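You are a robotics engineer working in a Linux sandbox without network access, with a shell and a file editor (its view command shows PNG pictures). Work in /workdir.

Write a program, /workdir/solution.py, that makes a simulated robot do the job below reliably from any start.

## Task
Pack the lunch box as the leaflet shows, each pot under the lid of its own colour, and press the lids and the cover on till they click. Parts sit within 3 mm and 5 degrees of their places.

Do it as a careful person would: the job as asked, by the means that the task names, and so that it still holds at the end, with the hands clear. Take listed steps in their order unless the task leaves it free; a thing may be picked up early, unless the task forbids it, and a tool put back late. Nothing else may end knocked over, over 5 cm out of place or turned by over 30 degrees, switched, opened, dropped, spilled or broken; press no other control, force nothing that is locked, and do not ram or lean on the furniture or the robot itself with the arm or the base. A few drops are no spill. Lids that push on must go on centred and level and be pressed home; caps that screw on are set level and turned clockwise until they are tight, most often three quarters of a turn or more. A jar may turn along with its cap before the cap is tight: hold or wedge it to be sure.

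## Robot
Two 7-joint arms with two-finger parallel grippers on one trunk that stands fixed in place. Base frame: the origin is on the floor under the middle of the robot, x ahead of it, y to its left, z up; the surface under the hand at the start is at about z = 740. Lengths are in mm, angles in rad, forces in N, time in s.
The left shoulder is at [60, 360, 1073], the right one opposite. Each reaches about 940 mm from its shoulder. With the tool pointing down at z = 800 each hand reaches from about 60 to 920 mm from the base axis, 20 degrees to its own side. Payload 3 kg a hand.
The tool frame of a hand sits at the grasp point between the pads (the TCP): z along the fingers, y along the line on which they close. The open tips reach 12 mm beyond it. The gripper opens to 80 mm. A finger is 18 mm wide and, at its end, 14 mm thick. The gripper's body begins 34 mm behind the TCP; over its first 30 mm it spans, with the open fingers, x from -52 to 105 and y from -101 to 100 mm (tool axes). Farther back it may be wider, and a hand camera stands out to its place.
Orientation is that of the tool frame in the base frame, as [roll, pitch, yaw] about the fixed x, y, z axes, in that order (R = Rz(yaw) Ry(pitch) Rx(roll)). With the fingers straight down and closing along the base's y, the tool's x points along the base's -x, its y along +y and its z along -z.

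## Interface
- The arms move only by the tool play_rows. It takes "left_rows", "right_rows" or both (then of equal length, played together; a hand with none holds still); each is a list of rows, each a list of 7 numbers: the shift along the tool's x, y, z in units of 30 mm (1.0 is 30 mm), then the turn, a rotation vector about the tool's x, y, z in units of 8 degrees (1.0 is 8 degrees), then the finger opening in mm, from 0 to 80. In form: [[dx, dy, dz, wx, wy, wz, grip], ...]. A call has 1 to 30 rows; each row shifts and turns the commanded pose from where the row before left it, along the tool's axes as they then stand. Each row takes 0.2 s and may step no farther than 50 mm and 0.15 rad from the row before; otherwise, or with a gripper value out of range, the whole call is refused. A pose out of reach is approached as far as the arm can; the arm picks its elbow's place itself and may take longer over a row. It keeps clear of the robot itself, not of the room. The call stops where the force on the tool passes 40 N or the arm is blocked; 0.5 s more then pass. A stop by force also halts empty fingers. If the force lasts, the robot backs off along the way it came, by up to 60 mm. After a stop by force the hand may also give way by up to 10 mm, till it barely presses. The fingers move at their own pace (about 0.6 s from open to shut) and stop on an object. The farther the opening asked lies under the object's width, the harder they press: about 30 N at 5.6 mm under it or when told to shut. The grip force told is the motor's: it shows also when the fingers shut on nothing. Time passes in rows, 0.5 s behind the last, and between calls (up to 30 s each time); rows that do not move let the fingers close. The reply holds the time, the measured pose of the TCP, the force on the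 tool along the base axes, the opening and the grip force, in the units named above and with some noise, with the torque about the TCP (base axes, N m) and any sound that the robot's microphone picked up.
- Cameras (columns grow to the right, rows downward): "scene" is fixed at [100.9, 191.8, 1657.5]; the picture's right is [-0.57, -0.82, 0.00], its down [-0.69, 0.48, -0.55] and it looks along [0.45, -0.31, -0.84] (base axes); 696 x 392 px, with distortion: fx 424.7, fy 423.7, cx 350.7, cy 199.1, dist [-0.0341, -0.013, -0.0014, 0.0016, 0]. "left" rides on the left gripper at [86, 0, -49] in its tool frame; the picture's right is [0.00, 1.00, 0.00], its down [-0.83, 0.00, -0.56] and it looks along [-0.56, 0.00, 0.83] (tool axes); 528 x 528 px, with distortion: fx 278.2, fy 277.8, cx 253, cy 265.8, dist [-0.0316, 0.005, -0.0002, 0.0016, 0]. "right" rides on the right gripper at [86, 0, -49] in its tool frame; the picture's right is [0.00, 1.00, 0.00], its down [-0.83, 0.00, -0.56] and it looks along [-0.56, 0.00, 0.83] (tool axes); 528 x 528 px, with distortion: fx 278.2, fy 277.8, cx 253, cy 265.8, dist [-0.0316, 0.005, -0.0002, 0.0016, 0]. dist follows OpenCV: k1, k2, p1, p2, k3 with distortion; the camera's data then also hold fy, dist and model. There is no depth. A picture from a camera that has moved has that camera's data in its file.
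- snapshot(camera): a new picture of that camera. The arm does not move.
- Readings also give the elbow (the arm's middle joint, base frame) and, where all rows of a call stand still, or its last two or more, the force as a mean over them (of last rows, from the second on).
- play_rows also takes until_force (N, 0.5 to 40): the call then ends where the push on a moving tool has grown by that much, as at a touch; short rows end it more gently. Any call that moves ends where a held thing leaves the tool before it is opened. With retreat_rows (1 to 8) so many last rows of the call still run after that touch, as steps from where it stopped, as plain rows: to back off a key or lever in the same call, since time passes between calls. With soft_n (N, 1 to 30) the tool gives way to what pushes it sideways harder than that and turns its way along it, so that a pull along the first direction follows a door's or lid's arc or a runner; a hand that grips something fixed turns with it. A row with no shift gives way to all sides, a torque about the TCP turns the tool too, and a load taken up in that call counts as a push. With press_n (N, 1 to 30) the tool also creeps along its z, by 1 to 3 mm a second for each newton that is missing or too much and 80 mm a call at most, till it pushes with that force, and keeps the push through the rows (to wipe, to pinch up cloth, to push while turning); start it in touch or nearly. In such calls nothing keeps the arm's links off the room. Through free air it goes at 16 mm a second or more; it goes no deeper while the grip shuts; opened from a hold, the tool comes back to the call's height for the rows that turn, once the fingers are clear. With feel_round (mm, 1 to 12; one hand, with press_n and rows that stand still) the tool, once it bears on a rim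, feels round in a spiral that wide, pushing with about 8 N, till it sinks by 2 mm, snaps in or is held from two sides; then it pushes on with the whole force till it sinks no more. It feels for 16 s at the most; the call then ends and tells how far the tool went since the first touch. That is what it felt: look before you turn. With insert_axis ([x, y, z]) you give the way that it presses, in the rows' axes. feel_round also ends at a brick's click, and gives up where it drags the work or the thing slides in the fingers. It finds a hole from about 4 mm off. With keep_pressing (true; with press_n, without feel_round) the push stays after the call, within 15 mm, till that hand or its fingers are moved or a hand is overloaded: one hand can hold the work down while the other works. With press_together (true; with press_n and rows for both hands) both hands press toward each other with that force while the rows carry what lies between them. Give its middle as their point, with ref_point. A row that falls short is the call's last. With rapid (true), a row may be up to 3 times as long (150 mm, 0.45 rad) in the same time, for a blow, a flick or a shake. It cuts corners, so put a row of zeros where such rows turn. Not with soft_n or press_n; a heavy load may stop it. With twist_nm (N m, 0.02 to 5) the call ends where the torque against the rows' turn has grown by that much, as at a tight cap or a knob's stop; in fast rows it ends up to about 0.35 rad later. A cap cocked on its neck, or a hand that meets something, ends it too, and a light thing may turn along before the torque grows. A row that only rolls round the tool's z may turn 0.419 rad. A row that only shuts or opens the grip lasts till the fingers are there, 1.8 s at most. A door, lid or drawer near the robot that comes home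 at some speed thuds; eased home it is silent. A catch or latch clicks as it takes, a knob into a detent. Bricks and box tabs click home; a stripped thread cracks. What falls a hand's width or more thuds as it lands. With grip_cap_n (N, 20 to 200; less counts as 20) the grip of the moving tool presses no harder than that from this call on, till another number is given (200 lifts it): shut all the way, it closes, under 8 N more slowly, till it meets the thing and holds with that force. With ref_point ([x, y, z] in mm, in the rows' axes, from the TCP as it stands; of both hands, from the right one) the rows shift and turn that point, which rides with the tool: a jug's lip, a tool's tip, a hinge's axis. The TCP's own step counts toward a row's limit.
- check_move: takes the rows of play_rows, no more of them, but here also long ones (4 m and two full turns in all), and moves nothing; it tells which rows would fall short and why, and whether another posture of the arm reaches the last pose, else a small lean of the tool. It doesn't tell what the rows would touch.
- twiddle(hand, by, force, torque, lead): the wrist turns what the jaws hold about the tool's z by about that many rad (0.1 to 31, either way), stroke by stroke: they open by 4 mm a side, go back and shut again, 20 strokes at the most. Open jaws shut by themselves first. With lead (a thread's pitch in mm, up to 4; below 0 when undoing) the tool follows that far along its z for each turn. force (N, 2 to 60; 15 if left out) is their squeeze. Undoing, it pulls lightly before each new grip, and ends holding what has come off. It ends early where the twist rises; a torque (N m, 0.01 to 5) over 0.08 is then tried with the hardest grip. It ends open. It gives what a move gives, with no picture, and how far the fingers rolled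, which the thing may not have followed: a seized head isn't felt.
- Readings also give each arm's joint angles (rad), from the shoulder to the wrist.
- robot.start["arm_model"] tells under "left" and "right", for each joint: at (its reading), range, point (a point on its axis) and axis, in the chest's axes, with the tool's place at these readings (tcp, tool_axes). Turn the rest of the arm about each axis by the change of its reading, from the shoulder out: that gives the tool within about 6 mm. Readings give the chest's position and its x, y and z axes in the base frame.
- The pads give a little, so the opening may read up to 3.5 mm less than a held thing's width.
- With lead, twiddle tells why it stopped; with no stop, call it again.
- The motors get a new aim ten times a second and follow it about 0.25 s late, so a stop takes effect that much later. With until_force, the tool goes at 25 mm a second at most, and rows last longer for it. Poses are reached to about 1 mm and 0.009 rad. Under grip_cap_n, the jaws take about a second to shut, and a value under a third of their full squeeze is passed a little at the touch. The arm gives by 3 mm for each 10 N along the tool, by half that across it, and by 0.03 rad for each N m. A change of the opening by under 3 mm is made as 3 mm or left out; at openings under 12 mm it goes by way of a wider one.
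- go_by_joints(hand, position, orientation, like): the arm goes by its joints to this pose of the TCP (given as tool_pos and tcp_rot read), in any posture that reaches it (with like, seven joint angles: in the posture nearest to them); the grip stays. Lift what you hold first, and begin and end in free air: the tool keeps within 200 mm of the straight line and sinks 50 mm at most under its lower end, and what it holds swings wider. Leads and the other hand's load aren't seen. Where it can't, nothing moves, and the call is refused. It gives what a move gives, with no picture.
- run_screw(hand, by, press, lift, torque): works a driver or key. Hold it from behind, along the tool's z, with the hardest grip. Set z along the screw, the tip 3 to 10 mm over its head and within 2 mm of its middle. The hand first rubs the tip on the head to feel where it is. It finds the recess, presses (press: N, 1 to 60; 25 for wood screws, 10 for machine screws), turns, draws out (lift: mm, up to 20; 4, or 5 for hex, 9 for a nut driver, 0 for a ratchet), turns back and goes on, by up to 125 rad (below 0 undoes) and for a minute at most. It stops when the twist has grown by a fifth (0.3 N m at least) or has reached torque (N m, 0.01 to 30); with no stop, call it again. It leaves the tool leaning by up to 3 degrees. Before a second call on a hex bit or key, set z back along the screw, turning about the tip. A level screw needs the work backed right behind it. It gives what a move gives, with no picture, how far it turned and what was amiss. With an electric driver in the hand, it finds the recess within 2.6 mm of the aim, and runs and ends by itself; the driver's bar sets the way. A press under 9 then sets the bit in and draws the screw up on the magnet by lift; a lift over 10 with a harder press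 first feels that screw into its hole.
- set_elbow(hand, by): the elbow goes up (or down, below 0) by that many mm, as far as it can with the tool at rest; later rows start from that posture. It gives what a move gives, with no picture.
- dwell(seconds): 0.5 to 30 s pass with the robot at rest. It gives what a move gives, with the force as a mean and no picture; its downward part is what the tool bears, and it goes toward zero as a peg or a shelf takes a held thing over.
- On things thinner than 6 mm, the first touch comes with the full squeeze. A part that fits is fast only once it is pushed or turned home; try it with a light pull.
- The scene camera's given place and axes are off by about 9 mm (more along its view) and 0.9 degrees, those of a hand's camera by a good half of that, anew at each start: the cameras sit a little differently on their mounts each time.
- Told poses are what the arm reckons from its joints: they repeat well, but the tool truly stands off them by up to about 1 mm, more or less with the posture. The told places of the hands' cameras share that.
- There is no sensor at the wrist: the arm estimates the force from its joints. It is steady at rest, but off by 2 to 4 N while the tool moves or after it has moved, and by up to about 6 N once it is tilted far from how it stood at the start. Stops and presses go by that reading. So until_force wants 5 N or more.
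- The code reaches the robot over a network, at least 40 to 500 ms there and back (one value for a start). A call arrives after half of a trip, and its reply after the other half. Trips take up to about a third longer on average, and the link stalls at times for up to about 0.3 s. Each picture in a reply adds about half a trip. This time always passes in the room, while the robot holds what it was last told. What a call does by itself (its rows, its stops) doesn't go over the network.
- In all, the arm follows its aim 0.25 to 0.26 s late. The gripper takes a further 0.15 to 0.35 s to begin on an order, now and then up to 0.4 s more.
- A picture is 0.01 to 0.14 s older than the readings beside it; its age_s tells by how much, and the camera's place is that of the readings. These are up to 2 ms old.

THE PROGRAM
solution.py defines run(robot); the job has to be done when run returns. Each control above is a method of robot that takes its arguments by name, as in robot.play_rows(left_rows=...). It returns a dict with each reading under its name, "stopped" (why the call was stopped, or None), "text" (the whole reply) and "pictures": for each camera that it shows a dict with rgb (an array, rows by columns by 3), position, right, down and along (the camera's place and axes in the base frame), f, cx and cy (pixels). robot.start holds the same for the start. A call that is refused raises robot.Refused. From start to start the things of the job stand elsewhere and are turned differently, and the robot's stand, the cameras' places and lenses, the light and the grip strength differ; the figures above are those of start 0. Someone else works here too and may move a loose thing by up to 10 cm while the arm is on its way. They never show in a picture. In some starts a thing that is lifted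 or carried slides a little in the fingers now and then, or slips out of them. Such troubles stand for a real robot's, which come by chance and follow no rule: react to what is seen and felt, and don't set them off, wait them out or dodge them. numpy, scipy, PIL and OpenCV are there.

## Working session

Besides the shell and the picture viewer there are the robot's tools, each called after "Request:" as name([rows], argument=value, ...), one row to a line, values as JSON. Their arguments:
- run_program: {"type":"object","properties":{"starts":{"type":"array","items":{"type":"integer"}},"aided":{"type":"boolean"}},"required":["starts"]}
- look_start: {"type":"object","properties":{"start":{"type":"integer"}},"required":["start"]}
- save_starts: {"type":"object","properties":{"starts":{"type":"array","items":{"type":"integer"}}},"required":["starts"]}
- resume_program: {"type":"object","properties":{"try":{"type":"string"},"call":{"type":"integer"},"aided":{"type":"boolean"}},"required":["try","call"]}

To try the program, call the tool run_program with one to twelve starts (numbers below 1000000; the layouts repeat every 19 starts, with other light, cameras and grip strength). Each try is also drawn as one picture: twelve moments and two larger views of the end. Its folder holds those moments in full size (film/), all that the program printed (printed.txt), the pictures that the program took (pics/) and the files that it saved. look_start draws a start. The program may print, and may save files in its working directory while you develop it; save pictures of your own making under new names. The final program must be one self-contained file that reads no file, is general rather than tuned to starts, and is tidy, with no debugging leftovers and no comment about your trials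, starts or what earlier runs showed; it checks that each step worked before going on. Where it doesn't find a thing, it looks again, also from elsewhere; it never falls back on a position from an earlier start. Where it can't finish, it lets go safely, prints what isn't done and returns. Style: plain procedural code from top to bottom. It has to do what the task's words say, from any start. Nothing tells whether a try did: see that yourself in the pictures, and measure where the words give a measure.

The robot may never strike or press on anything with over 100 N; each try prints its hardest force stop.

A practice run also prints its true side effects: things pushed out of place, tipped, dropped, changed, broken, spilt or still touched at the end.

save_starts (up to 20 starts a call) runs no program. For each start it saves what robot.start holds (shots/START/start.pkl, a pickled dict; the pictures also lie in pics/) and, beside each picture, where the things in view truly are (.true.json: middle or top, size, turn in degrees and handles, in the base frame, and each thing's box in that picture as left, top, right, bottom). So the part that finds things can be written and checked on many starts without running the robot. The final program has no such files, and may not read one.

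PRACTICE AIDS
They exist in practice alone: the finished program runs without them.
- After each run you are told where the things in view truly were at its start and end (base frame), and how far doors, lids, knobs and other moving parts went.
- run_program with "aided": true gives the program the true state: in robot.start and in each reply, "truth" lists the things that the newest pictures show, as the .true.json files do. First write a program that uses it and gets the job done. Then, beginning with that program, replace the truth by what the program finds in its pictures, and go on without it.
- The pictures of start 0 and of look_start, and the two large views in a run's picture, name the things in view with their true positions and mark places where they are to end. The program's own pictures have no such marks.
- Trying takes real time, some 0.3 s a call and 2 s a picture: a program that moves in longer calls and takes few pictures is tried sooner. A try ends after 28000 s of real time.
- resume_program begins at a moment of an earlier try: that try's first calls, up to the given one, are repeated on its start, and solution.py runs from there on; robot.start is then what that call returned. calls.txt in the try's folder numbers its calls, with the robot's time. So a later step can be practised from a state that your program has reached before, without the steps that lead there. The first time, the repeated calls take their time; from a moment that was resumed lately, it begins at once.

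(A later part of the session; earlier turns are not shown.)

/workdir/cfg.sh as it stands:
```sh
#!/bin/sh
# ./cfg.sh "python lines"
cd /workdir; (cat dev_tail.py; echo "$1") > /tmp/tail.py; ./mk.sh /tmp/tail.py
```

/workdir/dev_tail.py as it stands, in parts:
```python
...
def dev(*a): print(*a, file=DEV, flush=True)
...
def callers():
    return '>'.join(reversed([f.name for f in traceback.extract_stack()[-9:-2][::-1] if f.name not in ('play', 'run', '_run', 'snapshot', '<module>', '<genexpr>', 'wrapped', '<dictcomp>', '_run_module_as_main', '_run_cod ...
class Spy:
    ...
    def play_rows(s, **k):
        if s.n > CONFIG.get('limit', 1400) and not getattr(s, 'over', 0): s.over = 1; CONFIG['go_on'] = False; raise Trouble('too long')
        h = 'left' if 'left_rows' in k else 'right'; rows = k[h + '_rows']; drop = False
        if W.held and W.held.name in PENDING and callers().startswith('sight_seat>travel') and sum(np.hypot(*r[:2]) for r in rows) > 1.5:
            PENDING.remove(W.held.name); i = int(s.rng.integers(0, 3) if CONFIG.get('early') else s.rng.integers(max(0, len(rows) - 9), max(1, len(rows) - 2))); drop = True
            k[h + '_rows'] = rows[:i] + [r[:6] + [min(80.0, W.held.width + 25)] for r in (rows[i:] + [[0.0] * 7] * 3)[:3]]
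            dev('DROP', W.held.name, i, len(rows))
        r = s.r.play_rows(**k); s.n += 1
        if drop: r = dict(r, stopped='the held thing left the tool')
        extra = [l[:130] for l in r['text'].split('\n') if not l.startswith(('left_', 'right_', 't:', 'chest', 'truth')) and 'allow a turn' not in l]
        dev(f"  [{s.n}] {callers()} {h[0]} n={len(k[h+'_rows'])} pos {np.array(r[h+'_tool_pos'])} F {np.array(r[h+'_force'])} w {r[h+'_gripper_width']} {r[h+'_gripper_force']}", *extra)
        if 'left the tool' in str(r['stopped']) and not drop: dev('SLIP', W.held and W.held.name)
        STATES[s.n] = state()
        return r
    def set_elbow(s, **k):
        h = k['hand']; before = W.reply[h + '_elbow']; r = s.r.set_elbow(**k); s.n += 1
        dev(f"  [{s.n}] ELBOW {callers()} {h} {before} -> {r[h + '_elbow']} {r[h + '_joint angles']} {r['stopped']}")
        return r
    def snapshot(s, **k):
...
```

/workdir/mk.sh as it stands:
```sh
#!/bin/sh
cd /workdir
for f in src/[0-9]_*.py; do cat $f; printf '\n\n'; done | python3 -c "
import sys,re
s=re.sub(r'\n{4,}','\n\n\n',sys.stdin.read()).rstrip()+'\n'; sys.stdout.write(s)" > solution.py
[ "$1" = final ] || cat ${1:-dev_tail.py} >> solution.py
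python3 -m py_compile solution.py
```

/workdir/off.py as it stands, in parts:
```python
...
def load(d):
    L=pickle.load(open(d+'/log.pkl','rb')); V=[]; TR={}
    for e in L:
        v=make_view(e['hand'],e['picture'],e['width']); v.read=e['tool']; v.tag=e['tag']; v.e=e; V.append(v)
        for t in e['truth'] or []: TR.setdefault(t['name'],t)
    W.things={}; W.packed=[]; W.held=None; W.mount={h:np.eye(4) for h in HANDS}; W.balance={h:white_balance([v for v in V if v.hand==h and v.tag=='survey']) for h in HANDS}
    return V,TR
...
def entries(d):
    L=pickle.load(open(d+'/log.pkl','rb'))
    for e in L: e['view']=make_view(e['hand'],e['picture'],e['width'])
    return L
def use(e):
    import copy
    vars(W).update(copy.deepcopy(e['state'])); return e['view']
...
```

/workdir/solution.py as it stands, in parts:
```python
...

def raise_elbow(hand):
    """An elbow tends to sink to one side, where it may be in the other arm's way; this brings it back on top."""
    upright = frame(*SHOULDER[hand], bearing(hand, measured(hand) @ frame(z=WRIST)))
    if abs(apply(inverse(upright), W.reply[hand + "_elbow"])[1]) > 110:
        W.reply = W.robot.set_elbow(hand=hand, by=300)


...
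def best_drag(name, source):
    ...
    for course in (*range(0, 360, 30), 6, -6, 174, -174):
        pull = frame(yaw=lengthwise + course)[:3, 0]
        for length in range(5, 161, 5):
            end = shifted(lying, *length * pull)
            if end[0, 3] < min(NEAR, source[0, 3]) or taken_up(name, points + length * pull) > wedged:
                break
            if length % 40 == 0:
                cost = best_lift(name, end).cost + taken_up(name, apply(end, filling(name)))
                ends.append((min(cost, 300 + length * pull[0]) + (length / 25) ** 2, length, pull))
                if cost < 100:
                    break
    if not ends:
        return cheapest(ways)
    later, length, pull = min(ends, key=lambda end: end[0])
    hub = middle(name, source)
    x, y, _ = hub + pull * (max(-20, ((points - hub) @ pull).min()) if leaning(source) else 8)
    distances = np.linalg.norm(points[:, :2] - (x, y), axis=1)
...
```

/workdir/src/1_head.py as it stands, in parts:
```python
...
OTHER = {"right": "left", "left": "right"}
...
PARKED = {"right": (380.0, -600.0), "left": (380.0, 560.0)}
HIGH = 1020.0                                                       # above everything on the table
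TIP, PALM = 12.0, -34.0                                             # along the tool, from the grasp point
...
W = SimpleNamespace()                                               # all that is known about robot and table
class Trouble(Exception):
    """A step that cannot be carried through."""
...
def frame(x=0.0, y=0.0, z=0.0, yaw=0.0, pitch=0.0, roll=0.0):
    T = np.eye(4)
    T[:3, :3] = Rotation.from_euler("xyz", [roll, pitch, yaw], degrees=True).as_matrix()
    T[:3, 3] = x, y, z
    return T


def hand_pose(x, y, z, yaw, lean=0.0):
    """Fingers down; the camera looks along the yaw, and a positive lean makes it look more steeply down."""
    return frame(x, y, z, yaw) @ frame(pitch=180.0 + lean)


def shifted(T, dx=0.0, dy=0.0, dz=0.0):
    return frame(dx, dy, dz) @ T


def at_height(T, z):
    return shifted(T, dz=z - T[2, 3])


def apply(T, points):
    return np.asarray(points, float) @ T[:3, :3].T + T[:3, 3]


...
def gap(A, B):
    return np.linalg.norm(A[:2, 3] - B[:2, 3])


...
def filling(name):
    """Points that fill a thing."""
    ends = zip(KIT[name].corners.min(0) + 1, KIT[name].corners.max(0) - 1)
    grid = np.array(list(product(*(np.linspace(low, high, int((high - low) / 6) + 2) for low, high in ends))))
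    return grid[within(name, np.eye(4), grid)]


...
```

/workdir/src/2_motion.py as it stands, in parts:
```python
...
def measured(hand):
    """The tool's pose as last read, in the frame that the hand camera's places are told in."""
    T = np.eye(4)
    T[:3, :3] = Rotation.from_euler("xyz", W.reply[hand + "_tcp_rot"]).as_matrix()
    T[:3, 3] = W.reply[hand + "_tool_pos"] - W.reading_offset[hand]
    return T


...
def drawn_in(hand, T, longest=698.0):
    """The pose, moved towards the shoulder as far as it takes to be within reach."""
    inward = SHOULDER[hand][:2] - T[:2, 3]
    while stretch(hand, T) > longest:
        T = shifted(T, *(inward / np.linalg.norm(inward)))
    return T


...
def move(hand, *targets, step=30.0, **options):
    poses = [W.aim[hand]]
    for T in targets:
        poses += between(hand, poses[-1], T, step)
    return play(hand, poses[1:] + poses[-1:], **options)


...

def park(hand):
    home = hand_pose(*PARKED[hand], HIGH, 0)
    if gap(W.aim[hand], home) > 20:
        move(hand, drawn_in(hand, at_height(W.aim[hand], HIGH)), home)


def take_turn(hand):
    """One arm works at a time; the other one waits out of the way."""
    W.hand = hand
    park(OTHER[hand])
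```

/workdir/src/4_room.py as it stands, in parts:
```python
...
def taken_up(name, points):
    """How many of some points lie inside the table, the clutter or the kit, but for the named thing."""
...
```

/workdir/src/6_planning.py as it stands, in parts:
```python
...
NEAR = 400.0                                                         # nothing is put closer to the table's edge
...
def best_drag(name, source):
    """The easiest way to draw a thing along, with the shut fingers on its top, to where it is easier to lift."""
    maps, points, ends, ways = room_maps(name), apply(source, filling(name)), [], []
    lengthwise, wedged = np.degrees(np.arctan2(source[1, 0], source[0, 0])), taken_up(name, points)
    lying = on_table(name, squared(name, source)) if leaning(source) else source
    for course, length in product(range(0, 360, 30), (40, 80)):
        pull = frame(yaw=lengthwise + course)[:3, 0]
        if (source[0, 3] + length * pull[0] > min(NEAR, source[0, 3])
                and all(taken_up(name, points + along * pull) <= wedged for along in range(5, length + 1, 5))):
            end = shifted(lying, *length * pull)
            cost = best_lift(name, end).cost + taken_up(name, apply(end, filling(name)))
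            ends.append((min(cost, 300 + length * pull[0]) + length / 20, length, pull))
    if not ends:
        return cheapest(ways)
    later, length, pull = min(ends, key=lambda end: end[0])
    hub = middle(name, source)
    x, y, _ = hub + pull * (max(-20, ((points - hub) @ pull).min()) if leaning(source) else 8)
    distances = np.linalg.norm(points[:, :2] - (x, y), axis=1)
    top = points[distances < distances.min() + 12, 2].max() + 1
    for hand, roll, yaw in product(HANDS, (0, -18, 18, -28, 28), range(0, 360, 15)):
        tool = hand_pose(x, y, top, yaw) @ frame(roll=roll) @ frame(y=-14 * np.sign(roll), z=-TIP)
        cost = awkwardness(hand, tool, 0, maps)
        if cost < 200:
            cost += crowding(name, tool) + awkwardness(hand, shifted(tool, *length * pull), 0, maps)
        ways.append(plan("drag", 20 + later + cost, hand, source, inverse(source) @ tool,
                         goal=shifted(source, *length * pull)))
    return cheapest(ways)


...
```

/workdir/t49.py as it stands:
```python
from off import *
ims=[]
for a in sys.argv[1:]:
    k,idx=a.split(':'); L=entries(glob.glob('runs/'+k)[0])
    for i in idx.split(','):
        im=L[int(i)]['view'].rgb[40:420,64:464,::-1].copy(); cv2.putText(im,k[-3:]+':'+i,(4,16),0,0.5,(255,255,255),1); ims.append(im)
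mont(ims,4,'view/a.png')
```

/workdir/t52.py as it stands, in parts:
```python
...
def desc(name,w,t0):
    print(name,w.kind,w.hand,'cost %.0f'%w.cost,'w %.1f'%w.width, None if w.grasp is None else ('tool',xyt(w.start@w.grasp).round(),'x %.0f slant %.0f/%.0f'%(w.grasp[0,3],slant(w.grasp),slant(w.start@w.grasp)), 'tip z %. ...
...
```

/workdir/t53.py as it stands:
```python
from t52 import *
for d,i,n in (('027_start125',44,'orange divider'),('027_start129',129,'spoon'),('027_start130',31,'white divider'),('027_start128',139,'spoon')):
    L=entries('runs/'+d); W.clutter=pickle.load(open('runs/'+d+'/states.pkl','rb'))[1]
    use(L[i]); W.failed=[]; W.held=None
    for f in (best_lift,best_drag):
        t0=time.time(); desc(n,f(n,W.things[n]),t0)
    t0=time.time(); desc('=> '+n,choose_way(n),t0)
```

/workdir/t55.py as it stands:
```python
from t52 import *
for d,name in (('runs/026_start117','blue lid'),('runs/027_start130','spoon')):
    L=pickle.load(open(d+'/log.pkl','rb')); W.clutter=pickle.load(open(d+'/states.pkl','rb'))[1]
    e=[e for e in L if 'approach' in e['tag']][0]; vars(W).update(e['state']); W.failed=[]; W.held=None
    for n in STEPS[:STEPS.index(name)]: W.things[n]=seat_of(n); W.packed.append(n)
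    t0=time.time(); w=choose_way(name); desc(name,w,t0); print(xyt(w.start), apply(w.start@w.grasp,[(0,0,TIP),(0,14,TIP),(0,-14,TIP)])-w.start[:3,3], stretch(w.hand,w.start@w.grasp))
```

```bash
cd /workdir && python3 - <<'EOF'
def sub(f,a,b):
    s=open(f).read(); assert s.count(a)==1,(f,a,s.count(a)); open(f,'w').write(s.replace(a,b))
f='src/2_motion.py'
s=open(f).read(); a=s.index('def raise_elbow')
s=s[:a]+'''def park(hand):
    """Lead an arm out of the way and into its usual posture; tells whether it got there."""
    home = hand_pose(*PARKED[hand], HIGH, 0)
    for _ in range(3):
        if gap(W.aim[hand], home) > 20:
            move(hand, drawn_in(hand, at_height(W.aim[hand], HIGH)), home)
            if measured(hand)[2, 3] > HIGH - 20:
                with suppress(W.robot.Refused):
                    W.reply = W.robot.go_by_joints(hand=hand, position=(home[:3, 3] + W.reading_offset[hand]).tolist(),
                                                   orientation=[np.pi, 0.0, np.pi], like=USUAL_POSTURE)
                    W.aim[hand] = measured(hand) if W.reply["stopped"] else home
    return gap(W.aim[hand], home) <= 20


def take_turn(hand):
    """One arm works at a time; the other one waits out of the way.

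    An elbow drifts aside in the course of work, at the cost of reach and precision; parking sets it right.
    """
    W.hand = hand
    if not park(OTHER[hand]):
        raise Trouble(f"the {OTHER[hand]} arm does not get out of the way")
    if not W.held and abs(W.reply[hand + "_joint angles"][2]) > 1.3:
        park(hand)
'''
open(f,'w').write(s)
sub('src/1_head.py','''HIGH = 1020.0 ''','''USUAL_POSTURE = [0.0, -0.4, 0.0, 2.6, 0.0, 0.9, 0.0]                # joint angles of a parked arm, in rad
HIGH = 1020.0 ''')
sub('dev_tail.py','''    def set_elbow(s, **k):
        h = k['hand']; before = W.reply[h + '_elbow']; r = s.r.set_elbow(**k); s.n += 1
        dev(f"  [{s.n}] ELBOW {callers()} {h} {before} -> {r[h + '_elbow']} {r[h + '_joint angles']} {r['stopped']}")
''','''    def go_by_joints(s, **k):
        h = k['hand']; before = W.reply[h + '_joint angles']; t = W.reply['t']
        try: r = s.r.go_by_joints(**k); s.n += 1
        except s.Refused as e: dev('REFUSED', e); raise
        dev(f"  [{s.n}] JOINTS {callers()} {h} {np.array(before)} -> {np.array(r[h + '_joint angles'])} {r[h + '_tool_pos']} {r['t'] - t:.1f}s {r['stopped']}")
''')
sub('dev_tail.py','''w {r[h+'_gripper_width']} {r[h+'_gripper_force']}", *extra)''','''w {r[h+'_gripper_width']} {r[h+'_gripper_force']} q {np.array(r[h+'_joint angles'][:3])}", *extra)''')
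sub('dev_tail.py',"and 'allow a turn' not in l]","and 'allow a turn' not in l and not l.startswith('stops so')]")
EOF
python3 lint.py; python3 t49.py 032_start135:25,27,29,31; cat > t56.py <<'EOF'
from t52 import *
d,i,n='032_start135',31,'white divider'
L=entries('runs/'+d); W.clutter=pickle.load(open('runs/'+d+'/states.pkl','rb'))[1]
use(L[i]); W.failed=[]; W.held=None
for f in (best_lift,best_scoop,best_drag):
    t0=time.time(); desc(n,f(n,W.things[n]),t0)
pts=apply(W.things[n],filling(n)); print(taken_up(n,pts), len(pts))
lw=np.degrees(np.arctan2(W.things[n][1,0],W.things[n][0,0]))
for c in (0,6,-6,180,174,-174):
    pull=frame(yaw=lw+c)[:3,0]; print(c,pull,[taken_up(n,pts+l*pull) for l in range(5,161,5)])
EOF
python3 t56.py
```

```text
unused ['run']
long []
white divider pack right cost 1097 w 32.0 ('tool', array([ 620., -306.,  770.,   91.]), 'x -52 slant 90/33', 'tip z 20.1') PASS  0.0s
white divider scoop right cost 763 w 29.2 ('tool', array([ 630., -203.,  753.,   87.]), 'x 53 slant 58/6', 'tip z 1.1')   0.1s
white divider pack None cost inf w 0.0 None   0.0s
0 308
0 [0.05 1.   0.  ] [np.int64(0), np.int64(0), np.int64(0), np.int64(14), np.int64(16), np.int64(4), np.int64(6), np.int64(11), np.int64(22), np.int64(24), np.int64(26), np.int64(21), np.int64(16), np.int64(17), np.int64(37), np.int64(44), np.int64(44), np.int64(43), np.int64(17), np.int64(17), np.int64(24), np.int64(42), np.int64(43), np.int64(42), np.int64(21), np.int64(17), np.int64(17), np.int64(38), np.int64(39), np.int64(30), np.int64(26), np.int64(13)]
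6 [-0.06  1.    0.  ] [np.int64(0), np.int64(0), np.int64(0), np.int64(13), np.int64(14), np.int64(3), np.int64(7), np.int64(13), np.int64(24), np.int64(27), np.int64(28), np.int64(26), np.int64(20), np.int64(20), np.int64(36), np.int64(38), np.int64(38), np.int64(40), np.int64(24), np.int64(24), np.int64(29), np.int64(39), np.int64(40), np.int64(41), np.int64(33), np.int64(33), np.int64(36), np.int64(43), np.int64(41), np.int64(39), np.int64(39), np.int64(35)]
-6 [0.15 0.99 0.  ] [np.int64(0), np.int64(0), np.int64(2), np.int64(14), np.int64(15), np.int64(3), np.int64(4), np.int64(17), np.int64(19), np.int64(19), np.int64(19), np.int64(5), np.int64(5), np.int64(17), np.int64(31), np.int64(32), np.int64(32), np.int64(5), np.int64(5), np.int64(19), np.int64(32), np.int64(31), np.int64(31), np.int64(5), np.int64(5), np.int64(16), np.int64(29), np.int64(29), np.int64(27), np.int64(5), np.int64(5), np.int64(5)]
180 [-0.05 -1.    0.  ] [np.int64(0), np.int64(0), np.int64(1), np.int64(3), np.int64(4), np.int64(6), np.int64(7), np.int64(9), np.int64(11), np.int64(13), np.int64(13), np.int64(14), np.int64(14), np.int64(13), np.int64(13), np.int64(13), np.int64(15), np.int64(14), np.int64(14), np.int64(13), np.int64(13), np.int64(12), np.int64(13), np.int64(12), np.int64(10), np.int64(8), np.int64(6), np.int64(4), np.int64(3), np.int64(2), np.int64(0), np.int64(0)]
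174 [-0.15 -0.99  0.  ] [np.int64(0), np.int64(4), np.int64(9), np.int64(13), np.int64(17), np.int64(21), np.int64(25), np.int64(30), np.int64(37), np.int64(42), np.int64(46), np.int64(49), np.int64(51), np.int64(52), np.int64(51), np.int64(55), np.int64(56), np.int64(58), np.int64(56), np.int64(52), np.int64(47), np.int64(47), np.int64(46), np.int64(42), np.int64(37), np.int64(30), np.int64(23), np.int64(23), np.int64(16), np.int64(9), np.int64(0), np.int64(0)]
-174 [ 0.06 -1.   -0.  ] [np.int64(0), np.int64(1), np.int64(2), np.int64(1), np.int64(1), np.int64(1), np.int64(2), np.int64(2), np.int64(3), np.int64(5), np.int64(4), np.int64(5), np.int64(7), np.int64(7), np.int64(7), np.int64(9), np.int64(10), np.int64(11), np.int64(12), np.int64(14), np.int64(14), np.int64(13), np.int64(11), np.int64(6), np.int64(3), np.int64(2), np.int64(0), np.int64(0), np.int64(0), np.int64(0), np.int64(0), np.int64(0)]
```

View /workdir/view/a.png

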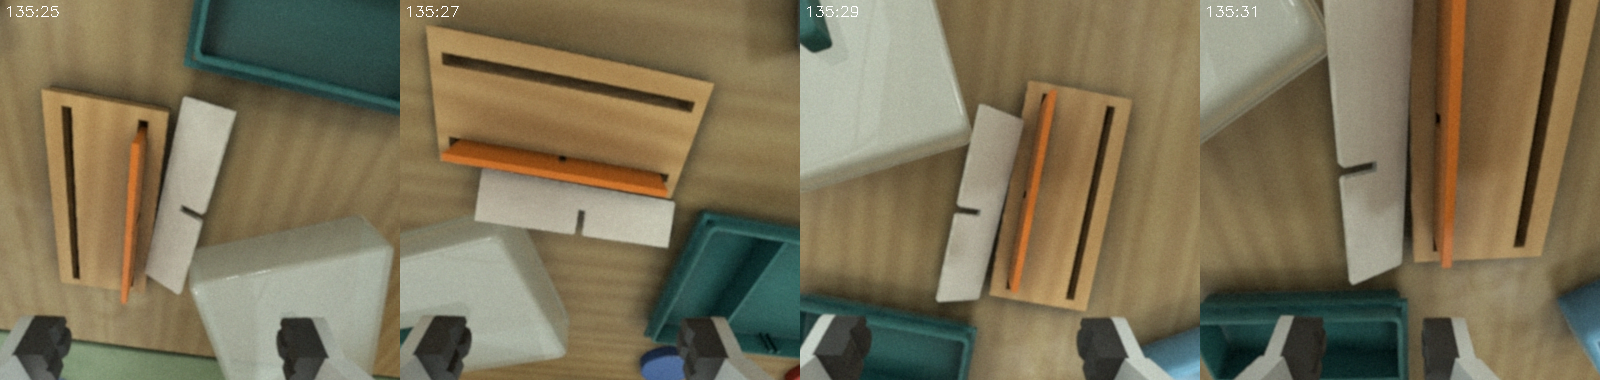

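```bash
cd /workdir && python3 - <<'EOF'
def sub(f,a,b):
    s=open(f).read(); assert s.count(a)==1,(f,a,s.count(a)); open(f,'w').write(s.replace(a,b))
f='src/6_planning.py'
sub(f,'''        pull = frame(yaw=lengthwise + course)[:3, 0]
        for length in range(5, 161, 5):
            end = shifted(lying, *length * pull)
            if end[0, 3] < min(NEAR, source[0, 3]) or taken_up(name, points + length * pull) > wedged:
                break
''','''        pull, grazing = frame(yaw=lengthwise + course)[:3, 0], 0.0
        for length in range(5, 161, 5):
            end = shifted(lying, *length * pull)
            grazing = max(grazing, (taken_up(name, points + length * pull) - wedged) / len(points))
            if end[0, 3] < min(NEAR, source[0, 3]) or grazing > 0.05:
                break
''')
sub(f,'''(length / 25) ** 2, length, pull))''','''(length / 25) ** 2 + 4000 * grazing, length, pull))''')
EOF
python3 t56.py | head -3;  python3 t53.py | grep '=>'; python3 t55.py; python3 lint.py; sed -n '/^def best_drag/,/^def choose_way/p' src/6_planning.py
```

```text
white divider pack right cost 1097 w 32.0 ('tool', array([ 620., -306.,  770.,   91.]), 'x -52 slant 90/33', 'tip z 20.1') PASS  0.0s
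white divider scoop right cost 763 w 29.2 ('tool', array([ 630., -203.,  753.,   87.]), 'x 53 slant 58/6', 'tip z 1.1')   0.1s
white divider drag right cost 307 w 0.0 ('tool', array([ 626., -235.,  774.,   45.]), 'x 18 slant 58/0', 'tip z 22.3')  [   6.72 -119.81] 0.6s
=> orange divider drag right cost 250 w 0.0 ('tool', array([ 684., -190.,  756.,   60.]), 'x -8 slant 90/0', 'tip z 4.0')  [-79.84  -5.09] 0.6s
=> spoon drag right cost 104 w 0.0 ('tool', array([ 640., -337.,  764.,   75.]), 'x -8 slant 0/0', 'tip z 12.0')  [-79.8   5.6] 4.3s
=> white divider pack right cost 77 w 4.0 ('tool', array([ 739., -331.,  777.,    0.]), 'x 52 slant 0/0', 'tip z 25.0')   0.2s
=> spoon scoop right cost 203 w 15.8 ('tool', array([ 522., -368.,  754.,   85.]), 'x -38 slant 66/0', 'tip z 2.1')   0.1s
blue lid drag left cost 115 w 0.0 ('tool', array([ 900.,  172.,  769., -105.]), 'x -5 slant 28/28', 'tip z 18.6')  [-34.18 -20.78] 6.4s
[900.78 177.44 740.   121.3 ] [[  5.1   -7.35  18.57]
 [ 17.04 -10.55  25.15]
 [ -6.84  -4.16  12.  ]] 705.4336799598804
spoon drag right cost 25 w 0.0 ('tool', array([ 396., -568.,  764.,  -60.]), 'x 4 slant 0/0', 'tip z 12.0')  [ 6.9 39.4] 2.4s
[ 394.68 -575.68  740.     20.07] [[  1.78   8.03  12.  ]
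 [ 13.9   15.03  12.  ]
 [-10.35   1.03  12.  ]] 323.8571409531578
unused ['run']
long []
def best_drag(name, source):
    """The easiest way to draw a thing along, with the shut fingers on its top, to where it is easier to lift."""
    maps, points, ends, ways = room_maps(name), apply(source, filling(name)), [], []
    lengthwise, wedged = np.degrees(np.arctan2(source[1, 0], source[0, 0])), taken_up(name, points)
    lying = on_table(name, squared(name, source)) if leaning(source) else source
    for course in (*range(0, 360, 30), 6, -6, 174, -174):
        pull, grazing = frame(yaw=lengthwise + course)[:3, 0], 0.0
        for length in range(5, 161, 5):
            end = shifted(lying, *length * pull)
            grazing = max(grazing, (taken_up(name, points + length * pull) - wedged) / len(points))
            if end[0, 3] < min(NEAR, source[0, 3]) or grazing > 0.05:
                break
            if length % 40 == 0:
                cost = best_lift(name, end).cost + taken_up(name, apply(end, filling(name)))
                ends.append((min(cost, 300 + length * pull[0]) + (length / 25) ** 2 + 4000 * grazing, length, pull))
                if cost < 100:
                    break
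    if not ends:
        return cheapest(ways)
    later, length, pull = min(ends, key=lambda end: end[0])
    hub = middle(name, source)
    x, y, _ = hub + pull * (max(-20, ((points - hub) @ pull).min()) if leaning(source) else 8)
    distances = np.linalg.norm(points[:, :2] - (x, y), axis=1)
    top = points[distances < distances.min() + 12, 2].max() + 1
    for hand, roll, yaw, side in product(HANDS, (0, -18, 18, -28, 28), range(0, 360, 15), (0, 7, -7)):
        tool = hand_pose(x, y, top, yaw) @ frame(roll=roll) @ frame(side, -14 * np.sign(roll), -TIP)
        cost = awkwardness(hand, tool, 0, maps) + abs(side)
        if cost < 200:
            cost += crowding(name, tool) + awkwardness(hand, shifted(tool, *length * pull), 0, maps)
        ways.append(plan("drag", 20 + later + cost, hand, source, inverse(source) @ tool,
                         goal=shifted(source, *length * pull)))
    return cheapest(ways)


def choose_way(name):Exception ignored on flushing sys.stdout:
BrokenPipeError: [Errno 32] Broken pipe
```

```bash
cd /workdir && ./cfg.sh "CONFIG.update(go_on=False, limit=1100, early=True, drops=lambda rng: [str(rng.choice(STEPS[:2])), str(rng.choice(STEPS[2:10]))] if rng.random() < 0.4 else [])"
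```

```text
(no output)
```

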